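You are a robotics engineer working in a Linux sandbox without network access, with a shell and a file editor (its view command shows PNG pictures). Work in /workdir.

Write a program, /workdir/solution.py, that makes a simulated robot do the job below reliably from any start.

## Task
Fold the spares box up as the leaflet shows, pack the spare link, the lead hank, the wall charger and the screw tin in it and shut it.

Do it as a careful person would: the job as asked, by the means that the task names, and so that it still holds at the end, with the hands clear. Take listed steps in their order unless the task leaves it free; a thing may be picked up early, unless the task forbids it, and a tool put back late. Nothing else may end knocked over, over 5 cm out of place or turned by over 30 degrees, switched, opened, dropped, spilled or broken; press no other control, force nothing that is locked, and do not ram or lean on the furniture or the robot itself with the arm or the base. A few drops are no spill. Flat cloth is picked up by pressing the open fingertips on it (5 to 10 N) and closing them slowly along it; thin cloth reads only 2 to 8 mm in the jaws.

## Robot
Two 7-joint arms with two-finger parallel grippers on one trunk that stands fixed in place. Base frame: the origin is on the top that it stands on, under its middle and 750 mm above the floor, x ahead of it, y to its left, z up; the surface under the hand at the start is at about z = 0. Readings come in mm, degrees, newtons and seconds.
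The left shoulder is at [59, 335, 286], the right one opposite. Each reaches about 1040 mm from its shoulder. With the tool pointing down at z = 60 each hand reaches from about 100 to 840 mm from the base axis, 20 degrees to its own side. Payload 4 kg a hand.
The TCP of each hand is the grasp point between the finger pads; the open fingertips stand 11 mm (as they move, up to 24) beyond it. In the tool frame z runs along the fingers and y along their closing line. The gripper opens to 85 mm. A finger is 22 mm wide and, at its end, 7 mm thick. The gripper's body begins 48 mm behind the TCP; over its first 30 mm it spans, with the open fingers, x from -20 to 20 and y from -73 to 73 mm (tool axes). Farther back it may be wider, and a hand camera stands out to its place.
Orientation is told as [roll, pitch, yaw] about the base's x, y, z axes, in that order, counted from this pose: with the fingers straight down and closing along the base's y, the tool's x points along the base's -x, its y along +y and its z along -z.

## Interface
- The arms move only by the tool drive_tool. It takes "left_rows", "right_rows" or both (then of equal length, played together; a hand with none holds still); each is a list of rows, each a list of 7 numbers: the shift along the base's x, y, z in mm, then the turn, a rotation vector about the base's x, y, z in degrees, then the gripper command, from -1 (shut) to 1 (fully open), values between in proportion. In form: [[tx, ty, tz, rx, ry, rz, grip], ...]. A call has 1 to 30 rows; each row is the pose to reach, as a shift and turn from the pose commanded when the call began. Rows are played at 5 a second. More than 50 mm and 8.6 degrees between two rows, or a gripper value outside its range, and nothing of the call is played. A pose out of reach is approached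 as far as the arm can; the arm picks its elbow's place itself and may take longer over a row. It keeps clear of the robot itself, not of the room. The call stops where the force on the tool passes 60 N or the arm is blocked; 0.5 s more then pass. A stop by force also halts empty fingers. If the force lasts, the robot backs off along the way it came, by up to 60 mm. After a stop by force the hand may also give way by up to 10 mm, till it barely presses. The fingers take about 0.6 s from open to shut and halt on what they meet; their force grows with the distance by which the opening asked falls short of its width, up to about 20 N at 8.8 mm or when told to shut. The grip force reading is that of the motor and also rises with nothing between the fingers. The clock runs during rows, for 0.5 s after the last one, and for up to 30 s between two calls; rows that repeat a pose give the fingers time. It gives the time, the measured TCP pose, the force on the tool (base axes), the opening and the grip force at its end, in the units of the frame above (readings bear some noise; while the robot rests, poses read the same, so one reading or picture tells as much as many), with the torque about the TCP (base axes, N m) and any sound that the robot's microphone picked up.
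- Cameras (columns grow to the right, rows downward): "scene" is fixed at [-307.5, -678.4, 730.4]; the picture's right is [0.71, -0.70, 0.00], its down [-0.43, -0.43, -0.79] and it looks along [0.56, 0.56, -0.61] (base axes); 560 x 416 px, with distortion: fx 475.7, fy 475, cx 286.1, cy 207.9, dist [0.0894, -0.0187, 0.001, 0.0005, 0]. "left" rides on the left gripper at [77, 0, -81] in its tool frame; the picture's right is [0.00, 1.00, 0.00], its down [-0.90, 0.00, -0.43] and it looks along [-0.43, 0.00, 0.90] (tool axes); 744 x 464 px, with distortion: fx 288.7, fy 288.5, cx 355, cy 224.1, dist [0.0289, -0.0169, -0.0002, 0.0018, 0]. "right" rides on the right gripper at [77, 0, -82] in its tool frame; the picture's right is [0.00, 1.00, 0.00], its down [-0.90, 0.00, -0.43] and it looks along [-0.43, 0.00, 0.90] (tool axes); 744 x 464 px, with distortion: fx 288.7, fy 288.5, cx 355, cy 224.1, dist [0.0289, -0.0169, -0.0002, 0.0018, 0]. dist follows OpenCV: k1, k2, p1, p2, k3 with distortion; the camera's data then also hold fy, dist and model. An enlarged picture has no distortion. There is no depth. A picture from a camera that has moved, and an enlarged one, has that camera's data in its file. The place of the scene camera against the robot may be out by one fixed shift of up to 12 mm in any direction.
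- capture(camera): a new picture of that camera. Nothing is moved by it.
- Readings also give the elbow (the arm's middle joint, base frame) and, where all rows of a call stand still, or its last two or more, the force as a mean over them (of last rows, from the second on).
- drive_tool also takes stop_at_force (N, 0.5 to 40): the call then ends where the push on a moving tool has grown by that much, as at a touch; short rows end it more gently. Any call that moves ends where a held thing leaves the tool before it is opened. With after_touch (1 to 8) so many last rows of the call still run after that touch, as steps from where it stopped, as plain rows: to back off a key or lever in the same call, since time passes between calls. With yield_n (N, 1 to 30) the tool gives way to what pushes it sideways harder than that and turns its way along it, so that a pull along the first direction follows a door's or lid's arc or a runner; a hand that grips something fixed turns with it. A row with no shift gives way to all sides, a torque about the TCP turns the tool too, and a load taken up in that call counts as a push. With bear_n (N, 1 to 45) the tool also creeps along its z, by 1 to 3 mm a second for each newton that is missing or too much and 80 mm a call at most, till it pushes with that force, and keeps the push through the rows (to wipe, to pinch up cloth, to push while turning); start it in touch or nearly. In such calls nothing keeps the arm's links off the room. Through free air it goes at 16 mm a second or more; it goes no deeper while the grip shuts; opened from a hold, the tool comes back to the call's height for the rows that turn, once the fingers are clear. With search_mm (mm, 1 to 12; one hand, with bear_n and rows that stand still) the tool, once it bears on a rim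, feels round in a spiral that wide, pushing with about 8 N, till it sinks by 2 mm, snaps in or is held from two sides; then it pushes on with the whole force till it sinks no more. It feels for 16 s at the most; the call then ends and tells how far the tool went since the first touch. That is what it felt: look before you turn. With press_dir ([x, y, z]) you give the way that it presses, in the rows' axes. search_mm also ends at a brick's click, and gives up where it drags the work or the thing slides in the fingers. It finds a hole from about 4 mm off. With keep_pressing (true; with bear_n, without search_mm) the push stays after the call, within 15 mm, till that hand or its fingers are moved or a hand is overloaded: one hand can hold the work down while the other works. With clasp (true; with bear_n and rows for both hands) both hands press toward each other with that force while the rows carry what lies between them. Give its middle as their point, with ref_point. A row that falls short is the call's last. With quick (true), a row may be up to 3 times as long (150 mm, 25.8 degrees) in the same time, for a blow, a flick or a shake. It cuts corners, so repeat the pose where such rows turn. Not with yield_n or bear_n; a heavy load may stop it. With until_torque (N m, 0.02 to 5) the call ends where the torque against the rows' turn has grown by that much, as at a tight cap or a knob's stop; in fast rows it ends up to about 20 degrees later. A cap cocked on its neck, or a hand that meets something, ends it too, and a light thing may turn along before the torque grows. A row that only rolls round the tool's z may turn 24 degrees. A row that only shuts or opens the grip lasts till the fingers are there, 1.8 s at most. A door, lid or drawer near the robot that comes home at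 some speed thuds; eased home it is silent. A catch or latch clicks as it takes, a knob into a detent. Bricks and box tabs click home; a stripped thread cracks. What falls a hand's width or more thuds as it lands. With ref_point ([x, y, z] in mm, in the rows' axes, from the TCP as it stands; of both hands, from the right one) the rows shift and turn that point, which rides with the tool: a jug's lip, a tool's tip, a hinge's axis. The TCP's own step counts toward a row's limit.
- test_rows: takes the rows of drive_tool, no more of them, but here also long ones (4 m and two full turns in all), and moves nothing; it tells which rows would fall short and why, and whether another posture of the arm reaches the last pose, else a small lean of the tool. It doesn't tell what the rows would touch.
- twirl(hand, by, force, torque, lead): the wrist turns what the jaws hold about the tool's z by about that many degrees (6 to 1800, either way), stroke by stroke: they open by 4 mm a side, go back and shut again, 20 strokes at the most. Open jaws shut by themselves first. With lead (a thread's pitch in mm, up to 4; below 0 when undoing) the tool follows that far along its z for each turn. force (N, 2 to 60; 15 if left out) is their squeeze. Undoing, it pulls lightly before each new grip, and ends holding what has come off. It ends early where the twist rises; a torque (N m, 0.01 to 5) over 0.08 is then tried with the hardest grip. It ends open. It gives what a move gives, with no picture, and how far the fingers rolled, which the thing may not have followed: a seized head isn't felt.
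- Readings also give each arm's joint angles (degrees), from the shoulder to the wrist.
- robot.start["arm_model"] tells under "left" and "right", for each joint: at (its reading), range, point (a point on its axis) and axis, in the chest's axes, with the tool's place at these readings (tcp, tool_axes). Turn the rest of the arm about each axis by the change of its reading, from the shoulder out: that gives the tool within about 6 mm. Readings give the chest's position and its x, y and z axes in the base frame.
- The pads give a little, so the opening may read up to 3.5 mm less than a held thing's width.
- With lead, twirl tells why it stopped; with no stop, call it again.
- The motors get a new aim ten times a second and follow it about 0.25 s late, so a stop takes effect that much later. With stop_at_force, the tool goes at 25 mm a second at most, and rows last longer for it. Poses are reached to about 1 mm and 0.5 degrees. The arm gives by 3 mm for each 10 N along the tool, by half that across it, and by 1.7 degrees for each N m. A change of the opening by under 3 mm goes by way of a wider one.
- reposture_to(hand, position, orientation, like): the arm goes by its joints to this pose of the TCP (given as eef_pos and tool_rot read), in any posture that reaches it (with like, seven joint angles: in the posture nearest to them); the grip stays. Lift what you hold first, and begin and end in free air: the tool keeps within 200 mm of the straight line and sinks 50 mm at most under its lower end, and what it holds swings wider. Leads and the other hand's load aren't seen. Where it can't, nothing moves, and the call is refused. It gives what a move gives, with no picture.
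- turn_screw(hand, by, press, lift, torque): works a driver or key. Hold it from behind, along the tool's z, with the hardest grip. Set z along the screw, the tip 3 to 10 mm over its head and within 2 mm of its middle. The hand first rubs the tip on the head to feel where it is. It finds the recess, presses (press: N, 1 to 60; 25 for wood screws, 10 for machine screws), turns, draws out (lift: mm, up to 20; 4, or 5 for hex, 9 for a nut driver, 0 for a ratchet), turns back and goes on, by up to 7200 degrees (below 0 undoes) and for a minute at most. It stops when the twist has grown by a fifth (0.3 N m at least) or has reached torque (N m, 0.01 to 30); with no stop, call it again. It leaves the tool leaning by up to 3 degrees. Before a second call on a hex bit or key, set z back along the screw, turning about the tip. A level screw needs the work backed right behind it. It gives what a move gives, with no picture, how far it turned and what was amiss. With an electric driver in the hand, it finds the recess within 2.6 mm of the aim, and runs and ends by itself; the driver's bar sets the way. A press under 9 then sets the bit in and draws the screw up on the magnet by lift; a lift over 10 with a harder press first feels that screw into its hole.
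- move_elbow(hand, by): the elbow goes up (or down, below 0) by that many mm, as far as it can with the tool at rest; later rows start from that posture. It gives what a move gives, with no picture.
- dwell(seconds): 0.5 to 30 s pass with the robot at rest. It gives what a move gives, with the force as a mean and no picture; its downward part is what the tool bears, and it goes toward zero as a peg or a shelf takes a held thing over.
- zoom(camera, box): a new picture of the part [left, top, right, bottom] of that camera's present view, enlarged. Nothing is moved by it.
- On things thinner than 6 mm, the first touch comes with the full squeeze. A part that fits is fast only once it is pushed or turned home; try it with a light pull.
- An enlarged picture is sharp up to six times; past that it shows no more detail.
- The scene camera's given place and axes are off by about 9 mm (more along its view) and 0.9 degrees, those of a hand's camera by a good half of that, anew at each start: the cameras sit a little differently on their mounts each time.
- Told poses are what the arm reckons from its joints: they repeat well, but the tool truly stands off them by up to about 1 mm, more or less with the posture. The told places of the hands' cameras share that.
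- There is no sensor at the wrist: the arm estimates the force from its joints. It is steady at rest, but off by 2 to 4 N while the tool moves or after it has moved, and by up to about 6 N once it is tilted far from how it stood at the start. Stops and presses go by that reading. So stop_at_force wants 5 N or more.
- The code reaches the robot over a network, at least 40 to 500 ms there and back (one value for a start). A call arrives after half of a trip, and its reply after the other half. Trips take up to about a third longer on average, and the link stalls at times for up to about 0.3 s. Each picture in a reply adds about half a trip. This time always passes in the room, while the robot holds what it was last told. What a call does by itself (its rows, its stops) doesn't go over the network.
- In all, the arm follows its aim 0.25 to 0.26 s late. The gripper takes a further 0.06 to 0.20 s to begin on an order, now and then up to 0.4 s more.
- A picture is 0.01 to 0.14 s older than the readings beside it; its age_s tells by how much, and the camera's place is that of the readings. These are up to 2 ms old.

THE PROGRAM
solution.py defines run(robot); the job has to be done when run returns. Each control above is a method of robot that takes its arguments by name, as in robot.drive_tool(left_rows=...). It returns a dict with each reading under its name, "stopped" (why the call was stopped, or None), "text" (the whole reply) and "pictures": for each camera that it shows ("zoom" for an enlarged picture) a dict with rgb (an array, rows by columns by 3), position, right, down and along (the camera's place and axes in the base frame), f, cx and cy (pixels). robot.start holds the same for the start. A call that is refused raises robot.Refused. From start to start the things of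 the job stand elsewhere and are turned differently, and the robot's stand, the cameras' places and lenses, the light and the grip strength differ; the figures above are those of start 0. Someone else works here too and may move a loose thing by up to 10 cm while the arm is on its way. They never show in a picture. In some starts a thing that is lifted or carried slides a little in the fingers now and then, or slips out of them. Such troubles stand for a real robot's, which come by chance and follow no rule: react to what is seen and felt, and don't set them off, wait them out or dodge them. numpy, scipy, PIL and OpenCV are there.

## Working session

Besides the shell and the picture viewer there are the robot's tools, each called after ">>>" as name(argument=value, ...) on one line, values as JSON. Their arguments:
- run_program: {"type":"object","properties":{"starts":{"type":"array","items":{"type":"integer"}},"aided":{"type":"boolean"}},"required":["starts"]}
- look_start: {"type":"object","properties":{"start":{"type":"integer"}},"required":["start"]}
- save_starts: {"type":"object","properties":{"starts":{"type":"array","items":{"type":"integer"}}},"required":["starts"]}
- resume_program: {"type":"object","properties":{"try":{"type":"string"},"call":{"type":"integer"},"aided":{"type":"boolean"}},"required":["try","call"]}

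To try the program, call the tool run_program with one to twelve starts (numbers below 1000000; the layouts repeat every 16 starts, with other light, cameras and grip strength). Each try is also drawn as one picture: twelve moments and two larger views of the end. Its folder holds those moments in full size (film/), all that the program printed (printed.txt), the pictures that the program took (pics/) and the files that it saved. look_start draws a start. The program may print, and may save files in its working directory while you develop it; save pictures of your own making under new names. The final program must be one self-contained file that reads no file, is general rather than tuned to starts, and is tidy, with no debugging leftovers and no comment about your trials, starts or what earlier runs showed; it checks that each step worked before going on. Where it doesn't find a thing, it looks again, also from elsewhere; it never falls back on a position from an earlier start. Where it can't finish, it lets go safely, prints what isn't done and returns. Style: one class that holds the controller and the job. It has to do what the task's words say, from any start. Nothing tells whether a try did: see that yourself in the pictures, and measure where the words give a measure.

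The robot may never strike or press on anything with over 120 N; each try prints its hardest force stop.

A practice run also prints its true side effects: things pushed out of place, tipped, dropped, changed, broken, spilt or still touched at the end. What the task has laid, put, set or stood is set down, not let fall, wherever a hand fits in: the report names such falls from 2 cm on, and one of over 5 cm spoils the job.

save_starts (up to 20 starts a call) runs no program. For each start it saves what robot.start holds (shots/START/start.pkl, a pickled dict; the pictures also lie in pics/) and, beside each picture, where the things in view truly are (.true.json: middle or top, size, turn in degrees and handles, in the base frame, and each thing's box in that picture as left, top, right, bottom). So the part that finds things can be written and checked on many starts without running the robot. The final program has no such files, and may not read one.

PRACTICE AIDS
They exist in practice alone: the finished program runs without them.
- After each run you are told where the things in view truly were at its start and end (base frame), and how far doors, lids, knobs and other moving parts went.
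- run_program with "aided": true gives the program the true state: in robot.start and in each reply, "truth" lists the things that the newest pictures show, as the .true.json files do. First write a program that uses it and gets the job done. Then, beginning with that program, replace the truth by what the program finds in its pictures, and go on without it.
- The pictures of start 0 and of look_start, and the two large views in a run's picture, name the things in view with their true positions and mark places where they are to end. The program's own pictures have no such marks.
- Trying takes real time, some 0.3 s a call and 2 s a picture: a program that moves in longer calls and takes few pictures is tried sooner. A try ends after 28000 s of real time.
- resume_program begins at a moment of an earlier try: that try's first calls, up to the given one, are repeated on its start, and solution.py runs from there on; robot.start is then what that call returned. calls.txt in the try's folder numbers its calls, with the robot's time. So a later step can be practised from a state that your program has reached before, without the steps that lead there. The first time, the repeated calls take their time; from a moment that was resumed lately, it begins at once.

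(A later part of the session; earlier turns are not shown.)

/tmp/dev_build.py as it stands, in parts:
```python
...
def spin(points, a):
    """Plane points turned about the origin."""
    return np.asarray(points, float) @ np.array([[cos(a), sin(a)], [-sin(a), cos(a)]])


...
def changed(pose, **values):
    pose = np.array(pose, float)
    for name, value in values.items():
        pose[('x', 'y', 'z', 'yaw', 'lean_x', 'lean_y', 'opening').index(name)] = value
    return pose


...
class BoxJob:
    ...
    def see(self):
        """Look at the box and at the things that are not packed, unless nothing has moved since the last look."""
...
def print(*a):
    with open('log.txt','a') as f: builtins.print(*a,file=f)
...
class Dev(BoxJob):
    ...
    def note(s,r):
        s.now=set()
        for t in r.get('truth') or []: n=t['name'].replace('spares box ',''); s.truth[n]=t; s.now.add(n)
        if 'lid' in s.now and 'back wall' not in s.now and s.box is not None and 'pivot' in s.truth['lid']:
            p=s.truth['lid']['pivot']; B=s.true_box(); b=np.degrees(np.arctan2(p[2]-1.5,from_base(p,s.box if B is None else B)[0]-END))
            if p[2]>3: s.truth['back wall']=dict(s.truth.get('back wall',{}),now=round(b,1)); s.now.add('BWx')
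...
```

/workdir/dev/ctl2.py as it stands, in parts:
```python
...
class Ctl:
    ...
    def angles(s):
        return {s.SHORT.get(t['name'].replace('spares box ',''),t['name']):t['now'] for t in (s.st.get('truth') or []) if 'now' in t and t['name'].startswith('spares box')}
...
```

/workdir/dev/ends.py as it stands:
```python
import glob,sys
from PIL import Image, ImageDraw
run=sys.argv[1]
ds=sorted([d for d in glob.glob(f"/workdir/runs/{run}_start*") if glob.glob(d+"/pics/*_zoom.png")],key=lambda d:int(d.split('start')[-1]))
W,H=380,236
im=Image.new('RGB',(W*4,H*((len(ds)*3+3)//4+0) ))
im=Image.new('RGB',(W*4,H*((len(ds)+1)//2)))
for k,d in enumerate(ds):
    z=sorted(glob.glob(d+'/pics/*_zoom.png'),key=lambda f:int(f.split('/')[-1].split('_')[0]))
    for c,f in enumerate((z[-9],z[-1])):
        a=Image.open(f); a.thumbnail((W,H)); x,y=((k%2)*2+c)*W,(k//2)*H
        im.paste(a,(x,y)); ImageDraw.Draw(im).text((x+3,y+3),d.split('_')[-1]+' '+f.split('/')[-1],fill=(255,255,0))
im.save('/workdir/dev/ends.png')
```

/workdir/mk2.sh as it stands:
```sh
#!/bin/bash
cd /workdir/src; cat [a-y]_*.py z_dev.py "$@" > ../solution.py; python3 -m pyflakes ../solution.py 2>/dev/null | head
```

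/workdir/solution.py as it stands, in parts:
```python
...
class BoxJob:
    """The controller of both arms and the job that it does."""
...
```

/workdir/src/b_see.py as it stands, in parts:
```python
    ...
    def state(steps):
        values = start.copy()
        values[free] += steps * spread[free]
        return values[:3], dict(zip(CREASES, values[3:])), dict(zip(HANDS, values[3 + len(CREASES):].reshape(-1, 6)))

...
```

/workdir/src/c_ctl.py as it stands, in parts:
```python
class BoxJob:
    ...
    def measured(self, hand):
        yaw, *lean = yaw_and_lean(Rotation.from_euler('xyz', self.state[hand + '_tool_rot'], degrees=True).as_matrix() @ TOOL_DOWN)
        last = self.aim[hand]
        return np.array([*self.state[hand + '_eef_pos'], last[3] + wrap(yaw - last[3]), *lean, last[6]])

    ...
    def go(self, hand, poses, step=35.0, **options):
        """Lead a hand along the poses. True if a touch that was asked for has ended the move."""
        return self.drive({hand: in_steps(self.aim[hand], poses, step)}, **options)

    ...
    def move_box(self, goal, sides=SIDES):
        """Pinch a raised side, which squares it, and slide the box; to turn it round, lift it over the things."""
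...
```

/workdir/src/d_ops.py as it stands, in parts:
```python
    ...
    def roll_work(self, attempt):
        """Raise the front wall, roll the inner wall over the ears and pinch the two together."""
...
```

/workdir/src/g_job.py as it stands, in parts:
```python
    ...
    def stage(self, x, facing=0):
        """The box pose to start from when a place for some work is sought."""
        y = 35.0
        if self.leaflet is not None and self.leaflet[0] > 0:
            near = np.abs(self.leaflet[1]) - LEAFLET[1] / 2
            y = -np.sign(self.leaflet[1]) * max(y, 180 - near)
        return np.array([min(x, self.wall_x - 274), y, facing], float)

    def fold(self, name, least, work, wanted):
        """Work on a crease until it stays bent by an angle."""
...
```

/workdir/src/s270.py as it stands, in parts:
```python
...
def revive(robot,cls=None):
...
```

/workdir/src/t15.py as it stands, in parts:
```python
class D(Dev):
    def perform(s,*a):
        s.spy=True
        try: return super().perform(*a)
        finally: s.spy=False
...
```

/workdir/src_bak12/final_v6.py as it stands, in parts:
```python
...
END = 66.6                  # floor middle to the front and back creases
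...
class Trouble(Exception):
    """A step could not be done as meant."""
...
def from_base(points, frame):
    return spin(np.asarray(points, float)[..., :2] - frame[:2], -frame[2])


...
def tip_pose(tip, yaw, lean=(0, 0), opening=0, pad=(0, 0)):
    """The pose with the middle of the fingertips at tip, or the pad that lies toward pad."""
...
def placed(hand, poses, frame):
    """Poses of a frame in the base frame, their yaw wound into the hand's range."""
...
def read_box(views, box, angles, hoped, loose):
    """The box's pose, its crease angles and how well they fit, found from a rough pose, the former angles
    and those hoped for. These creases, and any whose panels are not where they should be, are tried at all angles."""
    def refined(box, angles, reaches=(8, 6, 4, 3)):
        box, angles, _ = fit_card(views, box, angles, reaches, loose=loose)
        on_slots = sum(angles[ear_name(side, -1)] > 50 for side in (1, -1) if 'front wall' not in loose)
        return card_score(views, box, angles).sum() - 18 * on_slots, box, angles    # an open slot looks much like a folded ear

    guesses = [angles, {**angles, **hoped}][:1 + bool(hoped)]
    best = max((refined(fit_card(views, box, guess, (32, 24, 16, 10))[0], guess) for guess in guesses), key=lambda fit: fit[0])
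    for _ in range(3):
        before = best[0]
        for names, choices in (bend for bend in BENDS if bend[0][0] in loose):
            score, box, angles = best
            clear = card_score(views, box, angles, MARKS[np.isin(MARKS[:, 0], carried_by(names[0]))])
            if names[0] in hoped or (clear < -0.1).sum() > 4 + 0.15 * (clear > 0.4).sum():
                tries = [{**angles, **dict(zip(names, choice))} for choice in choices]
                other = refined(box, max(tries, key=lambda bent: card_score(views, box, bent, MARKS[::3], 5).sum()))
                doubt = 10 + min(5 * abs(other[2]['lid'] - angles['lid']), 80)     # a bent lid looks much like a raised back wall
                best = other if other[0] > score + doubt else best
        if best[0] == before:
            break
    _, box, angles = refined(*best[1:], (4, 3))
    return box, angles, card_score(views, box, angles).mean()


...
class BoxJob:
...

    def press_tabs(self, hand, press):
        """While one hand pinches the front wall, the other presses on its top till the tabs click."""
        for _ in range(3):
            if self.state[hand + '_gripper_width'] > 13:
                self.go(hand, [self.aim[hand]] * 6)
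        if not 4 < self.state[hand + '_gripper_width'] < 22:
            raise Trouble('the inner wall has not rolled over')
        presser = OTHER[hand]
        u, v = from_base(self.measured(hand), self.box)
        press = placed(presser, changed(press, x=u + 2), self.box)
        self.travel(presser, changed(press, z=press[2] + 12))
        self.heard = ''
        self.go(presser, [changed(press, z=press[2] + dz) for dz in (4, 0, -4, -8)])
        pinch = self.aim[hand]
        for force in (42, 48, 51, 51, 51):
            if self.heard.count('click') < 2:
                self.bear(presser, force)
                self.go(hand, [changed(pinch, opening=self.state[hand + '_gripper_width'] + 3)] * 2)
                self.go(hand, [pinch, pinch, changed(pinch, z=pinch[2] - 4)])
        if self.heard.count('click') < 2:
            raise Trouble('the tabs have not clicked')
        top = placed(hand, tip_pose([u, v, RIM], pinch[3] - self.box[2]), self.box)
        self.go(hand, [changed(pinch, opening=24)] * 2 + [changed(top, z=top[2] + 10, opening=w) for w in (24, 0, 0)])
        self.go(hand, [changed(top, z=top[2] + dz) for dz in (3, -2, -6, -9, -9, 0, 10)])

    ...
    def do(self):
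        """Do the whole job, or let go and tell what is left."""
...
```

```bash
cd /workdir; cp src_bak12/final_v6.py solution.py; d=$(ls -td runs/* | head -1); echo $d; grep -v swing $d/log.txt | cut -c1-200 | grep -v '^[a-z_ ]*:' | tail -n +18 | head -60
```

```text
runs/110_start270
  cast right start [-83.5  56.   39.7  90.   -4.8   0.   68. ] hold [ 24.6  21.7  26.  270.   16.   -8.    0. ] press [-66.6 -85.8  64.4  90.    0.  -14.    0. ] box [215.2  38.8 181.3] cpu 3.8
 789 l p(25,22,126) e(0,0,-0) F(1,1,1) w0 g25   >> 
 792 l p(25,22,28) e(0,0,9) F(4,-2,28) w0 g21   >> 
 794 l p(25,22,28) e(0,1,10) F(4,-2,32) w0 g21   >> 
 804 r p(-83,55,40) e(0,-1,1) F(0,-1,0) w68 g0   >> 
 807 r p(-76,55,21) e(-9,-1,3) F(-12,1,4) w63 g7   >> h2=87
 810 r p(-64,56,47) e(-6,-0,2) F(-10,-1,2) w62 g5   >> h1=43
 812 r p(-55,56,68) e(-3,-0,0) F(-6,-1,1) w61 g3   >> eLF=96 eRF=93 h1=85 h2=72
 816 r p(-69,56,63) e(-2,0,0) F(-4,-0,1) w30 g1   >> eRF=97 h1=88 h2=69
 818 r p(-59,56,58) e(-1,0,0) F(-3,-2,2) w29 g1   >> SL=90 SR=90 eLF=93 eRF=93 h1=86 h2=95 h3=7
 820 r p(-53,56,46) e(1,0,2) F(-1,-1,4) w31 g6   >> h1=88 h2=99 h3=29
 822 r p(-59,56,42) e(1,-0,5) F(3,1,11) w19 g9   >> eLF=90 eRF=90 h3=57
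 824 r p(-59,56,41) e(4,-0,5) F(7,1,13) w19 g30   >> 
 826 r p(-60,56,41) e(3,-0,5) F(4,1,13) w19 g30   >> h3=59
 829 r p(-60,56,42) e(2,-0,5) F(4,1,14) w19 g31   >> 
 831 r p(-60,56,42) e(2,-0,5) F(3,1,11) w19 g31   >> h2=97
 834 r p(-60,56,42) e(2,-0,5) F(3,1,11) w18 g30   >> h3=61
 836 l p(24,22,140) e(-0,0,0) F(1,1,1) w0 g25   >> 
 852 l p(-58,-86,77) e(0,-0,0) F(1,-0,-1) w0 g26   >> 
 854 l p(-58,-86,64) e(-0,0,8) F(4,0,22) w0 g25   >> 
 856 l p(-58,-86,64) e(-0,0,14) F(6,-1,40) w0 g25   >> 
 859 r p(-61,56,42) e(1,-0,5) F(-1,0,-1) w21 g0   >> 
 861 r p(-61,56,42) e(1,-0,9) F(3,5,24) w18 g31   >> 
 862 l p(-56,-86,62) e(2,-0,15) F(10,3,32) w0 g25   >> 
 864 r p(-62,57,35) e(-0,1,-1) F(-3,1,-2) w22 g2   >>  box[ 220.2   38.2 -180. ]
 866 r p(-62,56,36) e(-0,0,4) F(1,1,9) w21 g25   >>  box[220.2  38.4 179.9]
 868 l p(-60,-85,60) e(-2,0,17) F(5,-1,49) w0 g25   >> 
 870 r p(-62,56,36) e(0,0,0) F(0,-1,-1) w24 g0   >> 
 872 r p(-63,56,36) e(-1,0,4) F(0,0,9) w21 g31   >> 
 874 l p(-60,-85,59) e(-2,0,18) F(6,-1,52) w0 g25   >> 
 876 r p(-62,56,36) e(-0,0,-0) F(0,-2,-1) w24 g0   >> 
 878 r p(-63,56,36) e(-1,-0,4) F(-0,-1,9) w21 g31   >> 
 879 l p(-60,-85,59) e(-2,0,18) F(6,-1,52) w0 g25   >> 
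 882 r p(-62,56,36) e(0,-0,-0) F(1,-1,-1) w24 g0   >> 
 884 r p(-63,56,36) e(-1,-0,4) F(-0,-1,8) w21 g31   >> 
TROUBLE the tabs have not clicked
```

```bash
cd /workdir; cat > src/t16.py <<'E'
class D(Dev):
    def press_tabs(s,hand,press):
        s.spy=True
        w=lambda: s.state[hand+'_gripper_width']
        pinch=s.aim[hand]
        def out(d,dz=0,opening=0):
            v=spin([-d,0],s.box[2]); return changed(pinch,x=pinch[0]+v[0],y=pinch[1]+v[1],z=pinch[2]+dz,opening=opening)
        for name,path in (('A',[out(4,5),out(8,5),out(12,5),out(12,5),out(12,5)]),('B',[out(12,8),out(12,11),out(12,11),out(12,11)]),
                          ('C',[out(0,3,26),out(-3,-2,28),out(-3,-4,28),out(0,-4,0),out(4,-4,0),out(8,-4,0),out(12,-3,0),out(14,0,0),out(14,3,0),out(14,3,0)]),
                          ('D',[out(18,3),out(22,3),out(22,3),out(22,3)])):
            if w()>12:
                print(name); s.go(hand,path)
        m=s.measured(hand); s.go(hand,[changed(m,opening=0)]*3)
        s.spy=False
        try: super().press_tabs(hand,press)
        finally: s.note(s.robot.capture(camera='scene'))
def run(robot):
    c=revive(robot,D)
    c.see()
    try:
        for side in SIDES:
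            c.move_box(c.box,[side]); c.see()
        c.angles.update({'wall top':77,'inner wall':4})
        c.perform(c.roll_work(1), c.stage(222,180))
        print('ROLLED')
    except Trouble as t:
        print('TROUBLE',t)
E
./mk2.sh s270.py t16.py
```

```text
(no output)
```

>>> resume_program(try="105_start270", call=248, aided=true)

```text
start 270: the program ran to its end; ended at 883 s after 75 calls; force stops 0; side effects: none; picture: runs/111_start270/film.png
truly, at the start (base frame, mm): spares box middle [186.0, -5.0, 2.0], turned 84.0 degrees; spare link middle [175.0, -209.0, 8.0], turned -147.0 degrees; spares box inside top [185.0, -4.0, 3.0], turned 84.0 degrees; lead hank middle [20.0, -185.0, 11.0], turned -179.0 degrees; wall charger middle [170.0, 177.0, 11.0], turned 86.0 degrees; screw tin middle [118.0, 194.0, 9.0], turned 92.0 degrees; spares box left front ear middle [260.0, -129.0, 2.0], turned to 0.0 degrees (shut 90.0, open 0.0); spares box inner wall middle [316.0, -19.0, 2.0], turned to 0.0 degrees (shut 90.0, open 0.0); spares box wall top middle [294.0, -16.0, 2.0], turned to -0.0 degrees (shut 90.0, open 0.0); spares box right front ear middle [285.0, 101.0, 2.0], turned to 0.0 degrees (shut 90.0, open 0.0); spares box front wall middle [272.0, -14.0, 2.0], turned to -0.0 degrees (shut 90.0, open 0.0); spares box left side middle [174.0, -120.0, 2.0], turned to 0.0 degrees (shut 90.0, open 0.0); spares box right side middle [199.0, 110.0, 2.0], turned to 0.0 degrees (shut 90.0, open 0.0); spares box left back ear middle [90.0, -110.0, 2.0], turned to 0.0 degrees (shut 90.0, open 0.0)
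truly, at the end (base frame, mm): spares box middle [221.0, 37.0, 2.0], turned 91.0 degrees; spare link middle [175.0, -209.0, 8.0], turned -147.0 degrees; spares box inside top [220.0, 37.0, 3.0], turned 91.0 degrees; lead hank middle [20.0, -185.0, 11.0], turned -179.0 degrees; wall charger middle [191.0, 233.0, 11.0], turned 87.0 degrees; screw tin middle [248.0, 285.0, 9.0], turned 153.0 degrees; spares box right side middle [219.0, 134.0, 21.0], turned to 89.8 degrees (shut 90.0, open 0.0); spares box right back ear middle [157.0, 110.0, 20.0], turned to 90.3 degrees (shut 90.0, open 0.0); spares box right front ear middle [283.0, 112.0, 21.0], turned to 89.5 degrees (shut 90.0, open 0.0); spares box left side middle [224.0, -59.0, 21.0], turned to 89.8 degrees (shut 90.0, open 0.0); spares box wall top middle [285.0, 39.0, 39.0], turned to 95.5 degrees (shut 90.0, open 0.0); spares box left back ear middle [160.0, -39.0, 20.0], turned to 90.8 degrees (shut 90.0, open 0.0); spares box inner wall middle [281.0, 38.0, 20.0], turned to 83.4 degrees (shut 90.0, open 0.0); spares box front wall middle [288.0, 39.0, 21.0], turned to 89.2 degrees (shut 90.0, open 0.0); spares box left front ear middle [286.0, -34.0, 21.0], turned to 89.5 degrees (shut 90.0, open 0.0); spares box right lid wing middle [50.0, 139.0, 2.0], turned to 0.0 degrees (shut 90.0, open 0.0)
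truly, parts that move: spares box left front ear turns from 90 (shut) to 0 (open) degrees: 0 at the start, 0 to 96.5 on the way, 89.5 at the end; spares box inner wall turns from 90 (shut) to 0 (open) degrees: 0 at the start, 0 to 108.9 on the way, 83.4 at the end; spares box wall top turns from 90 (shut) to 0 (open) degrees: -0 at the start, -0 to 98.4 on the way, 95.5 at the end; spares box right front ear turns from 90 (shut) to 0 (open) degrees: 0 at the start, 0 to 96.4 on the way, 89.5 at the end; spares box front wall turns from 90 (shut) to 0 (open) degrees: -0 at the start, -0 to 89.8 on the way, 89.2 at the end; spares box left side turns from 90 (shut) to 0 (open) degrees: 0 at the start, 0 to 92.1 on the way, 89.8 at the end; spares box right side turns from 90 (shut) to 0 (open) degrees: 0 at the start, 0 to 92.1 on the way, 89.8 at the end; spares box left back ear turns from 90 (shut) to 0 (open) degrees: 0 at the start, 0 to 90.9 on the way, 90.8 at the end
```

```bash
cd /workdir; cp src_bak12/final_v6.py solution.py; d=$(ls -td runs/* | head -1); echo $d; grep -v swing $d/log.txt | cut -c1-200 | grep -v '^[a-z_ ]*:' | tail -n +28 | head -60
```

```text
runs/111_start270
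 815 r p(-55,56,49) e(-0,-0,4) F(-1,1,9) w30 g3   >> SL=92 SR=92 eLF=93 eRF=93 h2=98 h3=31
 816 r p(-59,56,41) e(1,-0,5) F(3,2,12) w19 g9   >> eLF=90 eRF=90 h3=57
 818 r p(-59,56,41) e(4,-0,5) F(7,1,14) w19 g31   >> 
 819 r p(-59,56,41) e(3,-0,5) F(4,2,12) w19 g31   >> 
A
 821 r p(-63,55,42) e(11,-1,0) F(17,-2,4) w18 g31   >> h3=60 box[ 218.4   37.  -178.4]
B
 823 r p(-64,56,42) e(10,-0,-6) F(13,-5,-9) w18 g31   >> 
C
 826 r p(-69,56,36) e(7,0,-3) F(10,-2,-4) w9 g31   >> SL=88 SR=88 h1=90 h2=72 h3=109 box[ 220.6   36.2 -178. ]
 828 r p(-69,56,36) e(0,-0,-0) F(0,-1,-0) w9 g31   >> 
 831 l p(24,21,140) e(-0,0,0) F(0,1,0) w0 g25   >> 
 847 l p(-67,-86,76) e(-0,-0,0) F(-0,1,0) w0 g24   >> h2=74 h3=107
 849 l p(-68,-86,67) e(-0,-0,11) F(5,0,32) w0 g21   >> h2=78 h3=102
 850 l p(-68,-86,67) e(-1,-0,14) F(6,0,40) w0 g21  heard: click, click >> h2=81 h3=100
 851 r p(-70,56,36) e(-0,0,-0) F(-2,0,-0) w12 g0   >> h2=92 h3=87
 853 r p(-70,56,36) e(-0,0,4) F(-0,1,7) w10 g31   >> 
 856 r p(-69,56,75) e(-0,0,0) F(-1,-1,-0) w0 g22   >> h2=95 h3=84
 858 r p(-69,55,75) e(-0,-0,0) F(-0,-1,0) w0 g23   >> 
 860 r p(-69,56,140) e(0,-0,0) F(-1,-1,0) w0 g22   >> 
 869 l p(-67,-86,140) e(1,0,-0) F(1,1,-0) w0 g25   >> 
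ROLLED
```

```bash
cd /workdir; python3 - <<'E'
import glob
f=glob.glob('src/d_ops*.py')[0]; s=open(f).read()
old='''        for _ in range(3):
            if self.state[hand + '_gripper_width'] > 13:
                self.go(hand, [self.aim[hand]] * 6)
'''
new=old+'''        for _ in range(2):
            if self.angles['wall top'] > 60 and 13 < self.state[hand + '_gripper_width'] < 22:
                self.pinch_lower(hand)
'''
assert old in s
s=s.replace(old,new)
old='''    def press_tabs(self, hand, press):'''
new='''    def pinch_lower(self, hand):
        """An inner wall whose crease is still stiff needs a pinch at its very edge, and a push from the arm besides."""
        u, v = from_base(self.measured(hand), self.box)
        yaw = self.aim[hand][3] - self.box[2]
        steps = ((-1, 15, 26), (-4, 10, 28), (-4, 8, 28), (-1, 8, 0), (3, 8, 0), (7, 8, 0), (11, 9, 0), (13, 12, 0), (13, 15, 0), (13, 15, 0))
        shut = placed(hand, tip_pose([-END + 4.5, v, 0], yaw), self.box)
        self.go(hand, [changed(shut + [*spin([-out, 0], self.box[2]), z, 0, 0, 0, 0], opening=opening) for out, z, opening in steps])
        self.go(hand, [changed(self.measured(hand), opening=0)] * 3)

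'''
s=s.replace(old,new+old)
s=s.replace("        u, v = from_base(self.measured(hand), self.box)\n        yaw = self.aim[hand][3] - self.box[2]\n        steps = ((-1, 15, 26), (-4, 10, 28), (-4, 8, 28), (-1, 8, 0), (3, 8, 0), (7, 8, 0), (11, 9, 0), (13, 12, 0), (13, 15, 0), (13, 15, 0))\n        shut = placed(hand, tip_pose([-END + 4.5, v, 0], yaw), self.box)\n        self.go(hand, [changed(shut + [*spin([-out, 0], self.box[2]), z, 0, 0, 0, 0], opening=opening) for out, z, opening in steps])\n        self.go(hand, [changed(self.measured(hand), opening=0)] * 3)\n",
"        pinch = self.aim[hand]\n        steps = ((0, 3, 26), (-3, -2, 28), (-3, -4, 28), (0, -4, 0), (4, -4, 0), (8, -4, 0), (12, -3, 0), (14, 0, 0), (14, 3, 0), (14, 3, 0))\n        self.go(hand, [changed(pinch + [*spin([-out, 0], self.box[2]), up, 0, 0, 0, 0], opening=opening) for out, up, opening in steps])\n        self.go(hand, [changed(self.measured(hand), opening=0)] * 3)\n")
s=s.replace("""        for _ in range(2):
            if self.angles['wall top'] > 60 and 13 < self.state[hand + '_gripper_width'] < 22:
                self.pinch_lower(hand)
""","""        if self.angles['wall top'] > 60 and 13 < self.state[hand + '_gripper_width'] < 22:
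            self.pinch_lower(hand)
""")
open(f,'w').write(s)
E
(cd src; cat [a-y]_*.py > ../final_v7.py); python3 -m pyflakes final_v7.py; diff src_bak12/final_v6.py final_v7.py; awk 'length>150' final_v7.py
python3 - <<'E'
import importlib.util, numpy as np
def load(p):
    s=importlib.util.spec_from_file_location('m',p); m=importlib.util.module_from_spec(s); s.loader.exec_module(m); return m
out=[]
for p in ('/workdir/src_bak12/final_v6.py','/workdir/final_v7.py'):
    m=load(p); c=object.__new__(m.BoxJob); r=[]
    for wt in (0,3,20,45):
        c.angles={'wall top':wt}
        for a in (0,1): r.append(np.array([p for _,w in c.roll_work(a).ways for s in w for p in s]))
    out.append(np.array(r))
print('same strokes:',np.array_equal(*out))
E
cat > src/t17.py <<'E'
class D(Dev):
    def until(s,*a):
        if s.state['time']>1700: raise Trouble('out of practice time')
        return super().until(*a)
    def perform(s,*a):
        if s.state['time']>1700 or (s.state['time']>1080 and s.angles['front wall']<80): raise RuntimeError('out of practice time')
        return super().perform(*a)
def run(robot):
    c=revive(robot,D); c.survey=lambda: None; c.do()
E
./mk2.sh s270.py t17.py
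```

```text
1169a1170
>         top = np.interp(self.angles['wall top'], (45, 70), (42.5, 35))
1171a1173,1176
>             def low(x, z, opening, lean):
>                 """The outer pad stays under a wall top that is bent already; more lean keeps the inner one over the inner wall."""
>                 return at(x, min(z, top), opening, lean + 1.5 * max(z - top, 0))
> 
1174,1177c1179,1182
<                     [at(x, z, 60, lean) for x, z, lean in ((20, 28, 7), (15, 31, 9), (11, 34, 12), (8, 37, 15), (5, 39, 18),
<                                                            (3, 41, 20), (1, 42, 22), (-1, 42.5, 23))],
<                     [at(-1, 42.5, opening, 23) for opening in (55, 50, 45, 40, 36, 32, 29, 29, 29)],
<                     [at(*p) for p in ((0, 40, 29, 21), (1, 37, 29, 18), (2, 34, 29, 14), (2, 32, 29, 9))],
---
>                     [low(x, z, 60, lean) for x, z, lean in ((20, 28, 7), (15, 31, 9), (11, 34, 12), (8, 37, 15), (5, 39, 18),
>                                                             (3, 41, 20), (1, 42, 22), (-1, 42.5, 23))],
>                     [low(-1, 42.5, opening, 23) for opening in (55, 50, 45, 40, 36, 32, 29, 29, 29)],
>                     [low(*p) for p in ((0, 40, 29, 21), (1, 37, 29, 18), (2, 34, 29, 14), (2, 32, 29, 9))],
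1185a1191,1197
>     def pinch_lower(self, hand):
>         """An inner wall whose crease is still stiff needs a pinch at its very edge, and a push from the arm besides."""
>         pinch = self.aim[hand]
>         steps = ((0, 3, 26), (-3, -2, 28), (-3, -4, 28), (0, -4, 0), (4, -4, 0), (8, -4, 0), (12, -3, 0), (14, 0, 0), (14, 3, 0), (14, 3, 0))
>         self.go(hand, [changed(pinch + [*spin([-out, 0], self.box[2]), up, 0, 0, 0, 0], opening=opening) for out, up, opening in steps])
>         self.go(hand, [changed(self.measured(hand), opening=0)] * 3)
> 
1190a1203,1204
>         if self.angles['wall top'] > 60 and 13 < self.state[hand + '_gripper_width'] < 22:
>             self.pinch_lower(hand)
same strokes: True
python3.13: No module named pyflakes
```

>>> resume_program(try="105_start270", call=248, aided=false)

```text
start 270: the program ran to its end; ended at 1091 s after 153 calls; force stops 1, the hardest at 60 N; side effects: none; picture: runs/112_start270/film.png
truly, at the start (base frame, mm): spares box middle [186.0, -5.0, 2.0], turned 84.0 degrees; spare link middle [175.0, -209.0, 8.0], turned -147.0 degrees; spares box inside top [185.0, -4.0, 3.0], turned 84.0 degrees; lead hank middle [20.0, -185.0, 11.0], turned -179.0 degrees; wall charger middle [170.0, 177.0, 11.0], turned 86.0 degrees; screw tin middle [118.0, 194.0, 9.0], turned 92.0 degrees; spares box left front ear middle [260.0, -129.0, 2.0], turned to 0.0 degrees (shut 90.0, open 0.0); spares box inner wall middle [316.0, -19.0, 2.0], turned to 0.0 degrees (shut 90.0, open 0.0); spares box wall top middle [294.0, -16.0, 2.0], turned to -0.0 degrees (shut 90.0, open 0.0); spares box right front ear middle [285.0, 101.0, 2.0], turned to 0.0 degrees (shut 90.0, open 0.0); spares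 box front wall middle [272.0, -14.0, 2.0], turned to -0.0 degrees (shut 90.0, open 0.0); spares box left side middle [174.0, -120.0, 2.0], turned to 0.0 degrees (shut 90.0, open 0.0); spares box right side middle [199.0, 110.0, 2.0], turned to 0.0 degrees (shut 90.0, open 0.0); spares box left back ear middle [90.0, -110.0, 2.0], turned to 0.0 degrees (shut 90.0, open 0.0)
truly, at the end (base frame, mm): spares box middle [223.0, 27.0, 2.0], turned 87.0 degrees; spare link middle [175.0, -209.0, 8.0], turned -147.0 degrees; spares box inside top [222.0, 27.0, 3.0], turned 87.0 degrees; lead hank middle [20.0, -185.0, 11.0], turned -179.0 degrees; wall charger middle [191.0, 233.0, 11.0], turned 87.0 degrees; screw tin middle [248.0, 285.0, 9.0], turned 153.0 degrees; spares box right side middle [228.0, 126.0, 21.0], turned to 82.9 degrees (shut 90.0, open 0.0); spares box right back ear middle [164.0, 107.0, 23.0], turned to 90.1 degrees (shut 90.0, open 0.0); spares box right front ear middle [292.0, 100.0, 23.0], turned to 85.2 degrees (shut 90.0, open 0.0); spares box left side middle [219.0, -72.0, 21.0], turned to 82.1 degrees (shut 90.0, open 0.0); spares box left back ear middle [157.0, -47.0, 23.0], turned to 90.8 degrees (shut 90.0, open 0.0); spares box left front ear middle [285.0, -52.0, 23.0], turned to 83.5 degrees (shut 90.0, open 0.0); spares box inner wall middle [316.0, 23.0, 43.0], turned to 3.4 degrees (shut 90.0, open 0.0); spares box right lid wing middle [60.0, 141.0, 2.0], turned to 0.0 degrees (shut 90.0, open 0.0); spares box wall top middle [323.0, 22.0, 23.0], turned to 77.6 degrees (shut 90.0, open 0.0); spares box back wall middle [138.0, 31.0, 2.0], turned to -0.0 degrees (shut 90.0, open 0.0)
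truly, parts that move: spares box left front ear turns from 90 (shut) to 0 (open) degrees: 0 at the start, 0 to 87.7 on the way, 83.5 at the end; spares box inner wall turns from 90 (shut) to 0 (open) degrees: 0 at the start, -3.4 to 4.4 on the way, 3.4 at the end; spares box wall top turns from 90 (shut) to 0 (open) degrees: -0 at the start, -0 to 129.1 on the way, 77.6 at the end; spares box right front ear turns from 90 (shut) to 0 (open) degrees: 0 at the start, 0 to 87.7 on the way, 85.2 at the end; spares box front wall turns from 90 (shut) to 0 (open) degrees: -0 at the start, -0 to 70.5 on the way, 27.6 at the end; spares box left side turns from 90 (shut) to 0 (open) degrees: 0 at the start, 0 to 92.4 on the way, 82.1 at the end; spares box right side turns from 90 (shut) to 0 (open) degrees: 0 at the start, 0 to 92.4 on the way, 82.9 at the end; spares box left back ear turns from 90 (shut) to 0 (open) degrees: 0 at the start, 0 to 90.9 on the way, 90.8 at the end
```

```bash
cd /workdir; cp src_bak12/final_v6.py solution.py; d=$(ls -td runs/* | head -1); echo $d; grep -E '^(==|While|Giving|The box)|click' $d/log.txt | cut -c1-160 | tail -n 30; python3 dev/ends.py $(basename $d | cut -d_ -f1)
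```

```text
runs/112_start270
== fold the left side call 4
While trying to fold the left side: stopped in row 2 (left hand): the force on the tool passed its limit at 60 N (the readings are from after the stop); the com
== fold the right side call 27
== fold the right back ear call 63
== fold the right front ear call 63
== fold the left back ear call 63
== fold the left front ear call 63
== fold the right back ear call 63
== fold the right front ear call 63
== fold the left back ear call 63
== fold the left front ear call 63
== fold the inner wall call 63
== fold the front wall call 63
While trying to fold the front wall: the inner wall has not rolled over.
Giving up: out of practice time. Not done: fold the tray, fold the lid's wings and flap, pack the things, shut the box.
```

```bash
cd /workdir; cat > src/t17.py <<'E'
class D(Dev):
    rolls=0
    def move_box(s,*a):
        if s.rolls>=2 or s.state['time']>1120: raise RuntimeError('out of practice time')
        return super().move_box(*a)
    def perform(s,*a):
        s.rolls+=1
        return super().perform(*a)
def run(robot):
    c=revive(robot,D)
    try:
        c.fold('front wall',84,c.roll_work,c.stage(222,180)); print('The box: front wall done')
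    except RuntimeError as e: print('Giving up',e)
E
./mk2.sh s270.py t17.py
```

```text
(no output)
```

>>> resume_program(try="105_start270", call=248, aided=false)

```text
start 270: the program ran to its end; ended at 1066 s after 138 calls; force stops 0; side effects: none; picture: runs/113_start270/film.png
truly, at the start (base frame, mm): spares box middle [186.0, -5.0, 2.0], turned 84.0 degrees; spare link middle [175.0, -209.0, 8.0], turned -147.0 degrees; spares box inside top [185.0, -4.0, 3.0], turned 84.0 degrees; lead hank middle [20.0, -185.0, 11.0], turned -179.0 degrees; wall charger middle [170.0, 177.0, 11.0], turned 86.0 degrees; screw tin middle [118.0, 194.0, 9.0], turned 92.0 degrees; spares box left front ear middle [260.0, -129.0, 2.0], turned to 0.0 degrees (shut 90.0, open 0.0); spares box inner wall middle [316.0, -19.0, 2.0], turned to 0.0 degrees (shut 90.0, open 0.0); spares box wall top middle [294.0, -16.0, 2.0], turned to -0.0 degrees (shut 90.0, open 0.0); spares box right front ear middle [285.0, 101.0, 2.0], turned to 0.0 degrees (shut 90.0, open 0.0); spares box front wall middle [272.0, -14.0, 2.0], turned to -0.0 degrees (shut 90.0, open 0.0); spares box left side middle [174.0, -120.0, 2.0], turned to 0.0 degrees (shut 90.0, open 0.0); spares box right side middle [199.0, 110.0, 2.0], turned to 0.0 degrees (shut 90.0, open 0.0); spares box left back ear middle [90.0, -110.0, 2.0], turned to 0.0 degrees (shut 90.0, open 0.0)
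truly, at the end (base frame, mm): spares box middle [221.0, 41.0, 2.0], turned 92.0 degrees; spare link middle [175.0, -209.0, 8.0], turned -147.0 degrees; spares box inside top [219.0, 41.0, 3.0], turned 92.0 degrees; lead hank middle [20.0, -185.0, 11.0], turned -179.0 degrees; wall charger middle [191.0, 233.0, 11.0], turned 87.0 degrees; screw tin middle [248.0, 285.0, 9.0], turned 153.0 degrees; spares box right side middle [217.0, 137.0, 21.0], turned to 90.6 degrees (shut 90.0, open 0.0); spares box right back ear middle [155.0, 113.0, 20.0], turned to 90.2 degrees (shut 90.0, open 0.0); spares box wall top middle [284.0, 43.0, 39.0], turned to 95.4 degrees (shut 90.0, open 0.0); spares box left side middle [224.0, -56.0, 21.0], turned to 90.6 degrees (shut 90.0, open 0.0); spares box left back ear middle [161.0, -36.0, 20.0], turned to 90.8 degrees (shut 90.0, open 0.0); spares box inner wall middle [281.0, 43.0, 20.0], turned to 84.8 degrees (shut 90.0, open 0.0); spares box front wall middle [287.0, 43.0, 21.0], turned to 89.3 degrees (shut 90.0, open 0.0); spares box right lid wing middle [48.0, 140.0, 2.0], turned to 0.0 degrees (shut 90.0, open 0.0); spares box back wall middle [135.0, 37.0, 2.0], turned to -0.0 degrees (shut 90.0, open 0.0); spares box left lid wing middle [56.0, -71.0, 2.0], turned to 0.1 degrees (shut 90.0, open 0.0)
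truly, parts that move: spares box left front ear turns from 90 (shut) to 0 (open) degrees: 0 at the start, 0 to 99.4 on the way, 89.5 at the end; spares box inner wall turns from 90 (shut) to 0 (open) degrees: 0 at the start, -3.9 to 108.6 on the way, 84.8 at the end; spares box wall top turns from 90 (shut) to 0 (open) degrees: -0 at the start, -0 to 129.4 on the way, 95.4 at the end; spares box right front ear turns from 90 (shut) to 0 (open) degrees: 0 at the start, 0 to 99.2 on the way, 89.5 at the end; spares box front wall turns from 90 (shut) to 0 (open) degrees: -0 at the start, -0 to 90 on the way, 89.3 at the end; spares box left side turns from 90 (shut) to 0 (open) degrees: 0 at the start, 0 to 92.1 on the way, 90.6 at the end; spares box right side turns from 90 (shut) to 0 (open) degrees: 0 at the start, 0 to 92.1 on the way, 90.6 at the end; spares box left back ear turns from 90 (shut) to 0 (open) degrees: 0 at the start, 0 to 90.9 on the way, 90.8 at the end
```

```bash
cd /workdir; cp src_bak12/final_v6.py solution.py; d=$(ls -td runs/* | head -1); echo $d; grep -E '^(==|While|Giving|The box)|click' $d/log.txt | cut -c1-160 | tail -n 12; grep -v swing $d/log.txt | tail -n 26 | cut -c1-120
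```

```text
runs/113_start270
== fold the front wall call 0
While trying to fold the front wall: the inner wall has not rolled over.
1031 l p(-67,-85,67) e(-0,0,14) F(6,-1,40) w0 g21  heard: click, click >> 
The box: front wall done
 986 r p(-70,55,21) e(-4,-1,3) F(-7,-1,6) w62 g5   >> 
 988 r p(-58,56,45) e(-0,0,-0) F(-3,-0,-4) w60 g1   >> 
 990 r p(-54,56,69) e(-3,0,1) F(-5,0,1) w61 g2   >> 
 993 r p(-68,56,64) e(-1,-0,2) F(-3,2,3) w29 g1   >> 
 995 r p(-58,56,59) e(-0,-0,1) F(-4,-2,1) w29 g0   >> 
 996 r p(-54,56,49) e(-0,-0,4) F(-0,-0,10) w31 g2   >> 
 998 r p(-59,56,41) e(1,-0,5) F(3,-0,12) w19 g10   >> 
 999 r p(-60,55,41) e(4,-1,5) F(7,-0,14) w19 g31   >> 
1000 r p(-60,55,41) e(2,-1,5) F(5,-0,12) w19 g31   >> 
1002 r p(-60,55,41) e(2,-1,5) F(4,-1,14) w19 g31   >> 
1004 r p(-60,55,41) e(2,-1,5) F(4,0,15) w19 g31   >> 
1006 r p(-60,55,41) e(2,-1,5) F(3,0,12) w19 g31   >> 
1009 r p(-69,56,34) e(7,0,-5) F(11,-5,-9) w10 g31   >> 
1011 r p(-69,56,34) e(0,-0,0) F(1,-2,-2) w9 g31   >> 
1013 l p(25,21,140) e(0,-0,0) F(0,0,0) w0 g25   >> 
1029 l p(-67,-86,77) e(0,0,0) F(2,1,1) w0 g25   >> 
1030 l p(-67,-85,68) e(0,0,11) F(5,-1,32) w0 g21   >> 
1031 l p(-67,-85,67) e(-0,0,14) F(6,-1,40) w0 g21  heard: click, click >> 
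1033 r p(-69,56,34) e(-0,0,0) F(-1,-0,-0) w12 g0   >> 
1035 r p(-69,56,34) e(-0,0,4) F(0,2,8) w10 g31   >> 
1038 r p(-70,56,75) e(-0,0,0) F(1,-0,-0) w0 g22   >> 
1040 r p(-69,56,75) e(-0,0,-0) F(2,-1,-0) w0 g22   >> 
1041 r p(-69,56,140) e(0,-0,0) F(0,-1,-2) w0 g23   >> 
1050 l p(-67,-86,140) e(0,-1,-0) F(0,2,1) w0 g25   >> 
  seen [221.1  40.8 182.1] err None q 0.67 
The box: front wall done
```

```bash
cd /workdir; cp final_v7.py solution.py; python3 -c "import solution; print(solution.run, solution.BoxJob.pinch_lower)"; grep -nE "open\(|truth|pickle|S270|class " solution.py; tail -n 4 solution.py
```

```text
<function run at 0x7f6cf0d119e0> <function BoxJob.pinch_lower at 0x7f6cf0d13420>
79:class Trouble(Exception):
83:class Slipped(Trouble):
664:class BoxJob:


def run(robot):
    BoxJob(robot).do()
```

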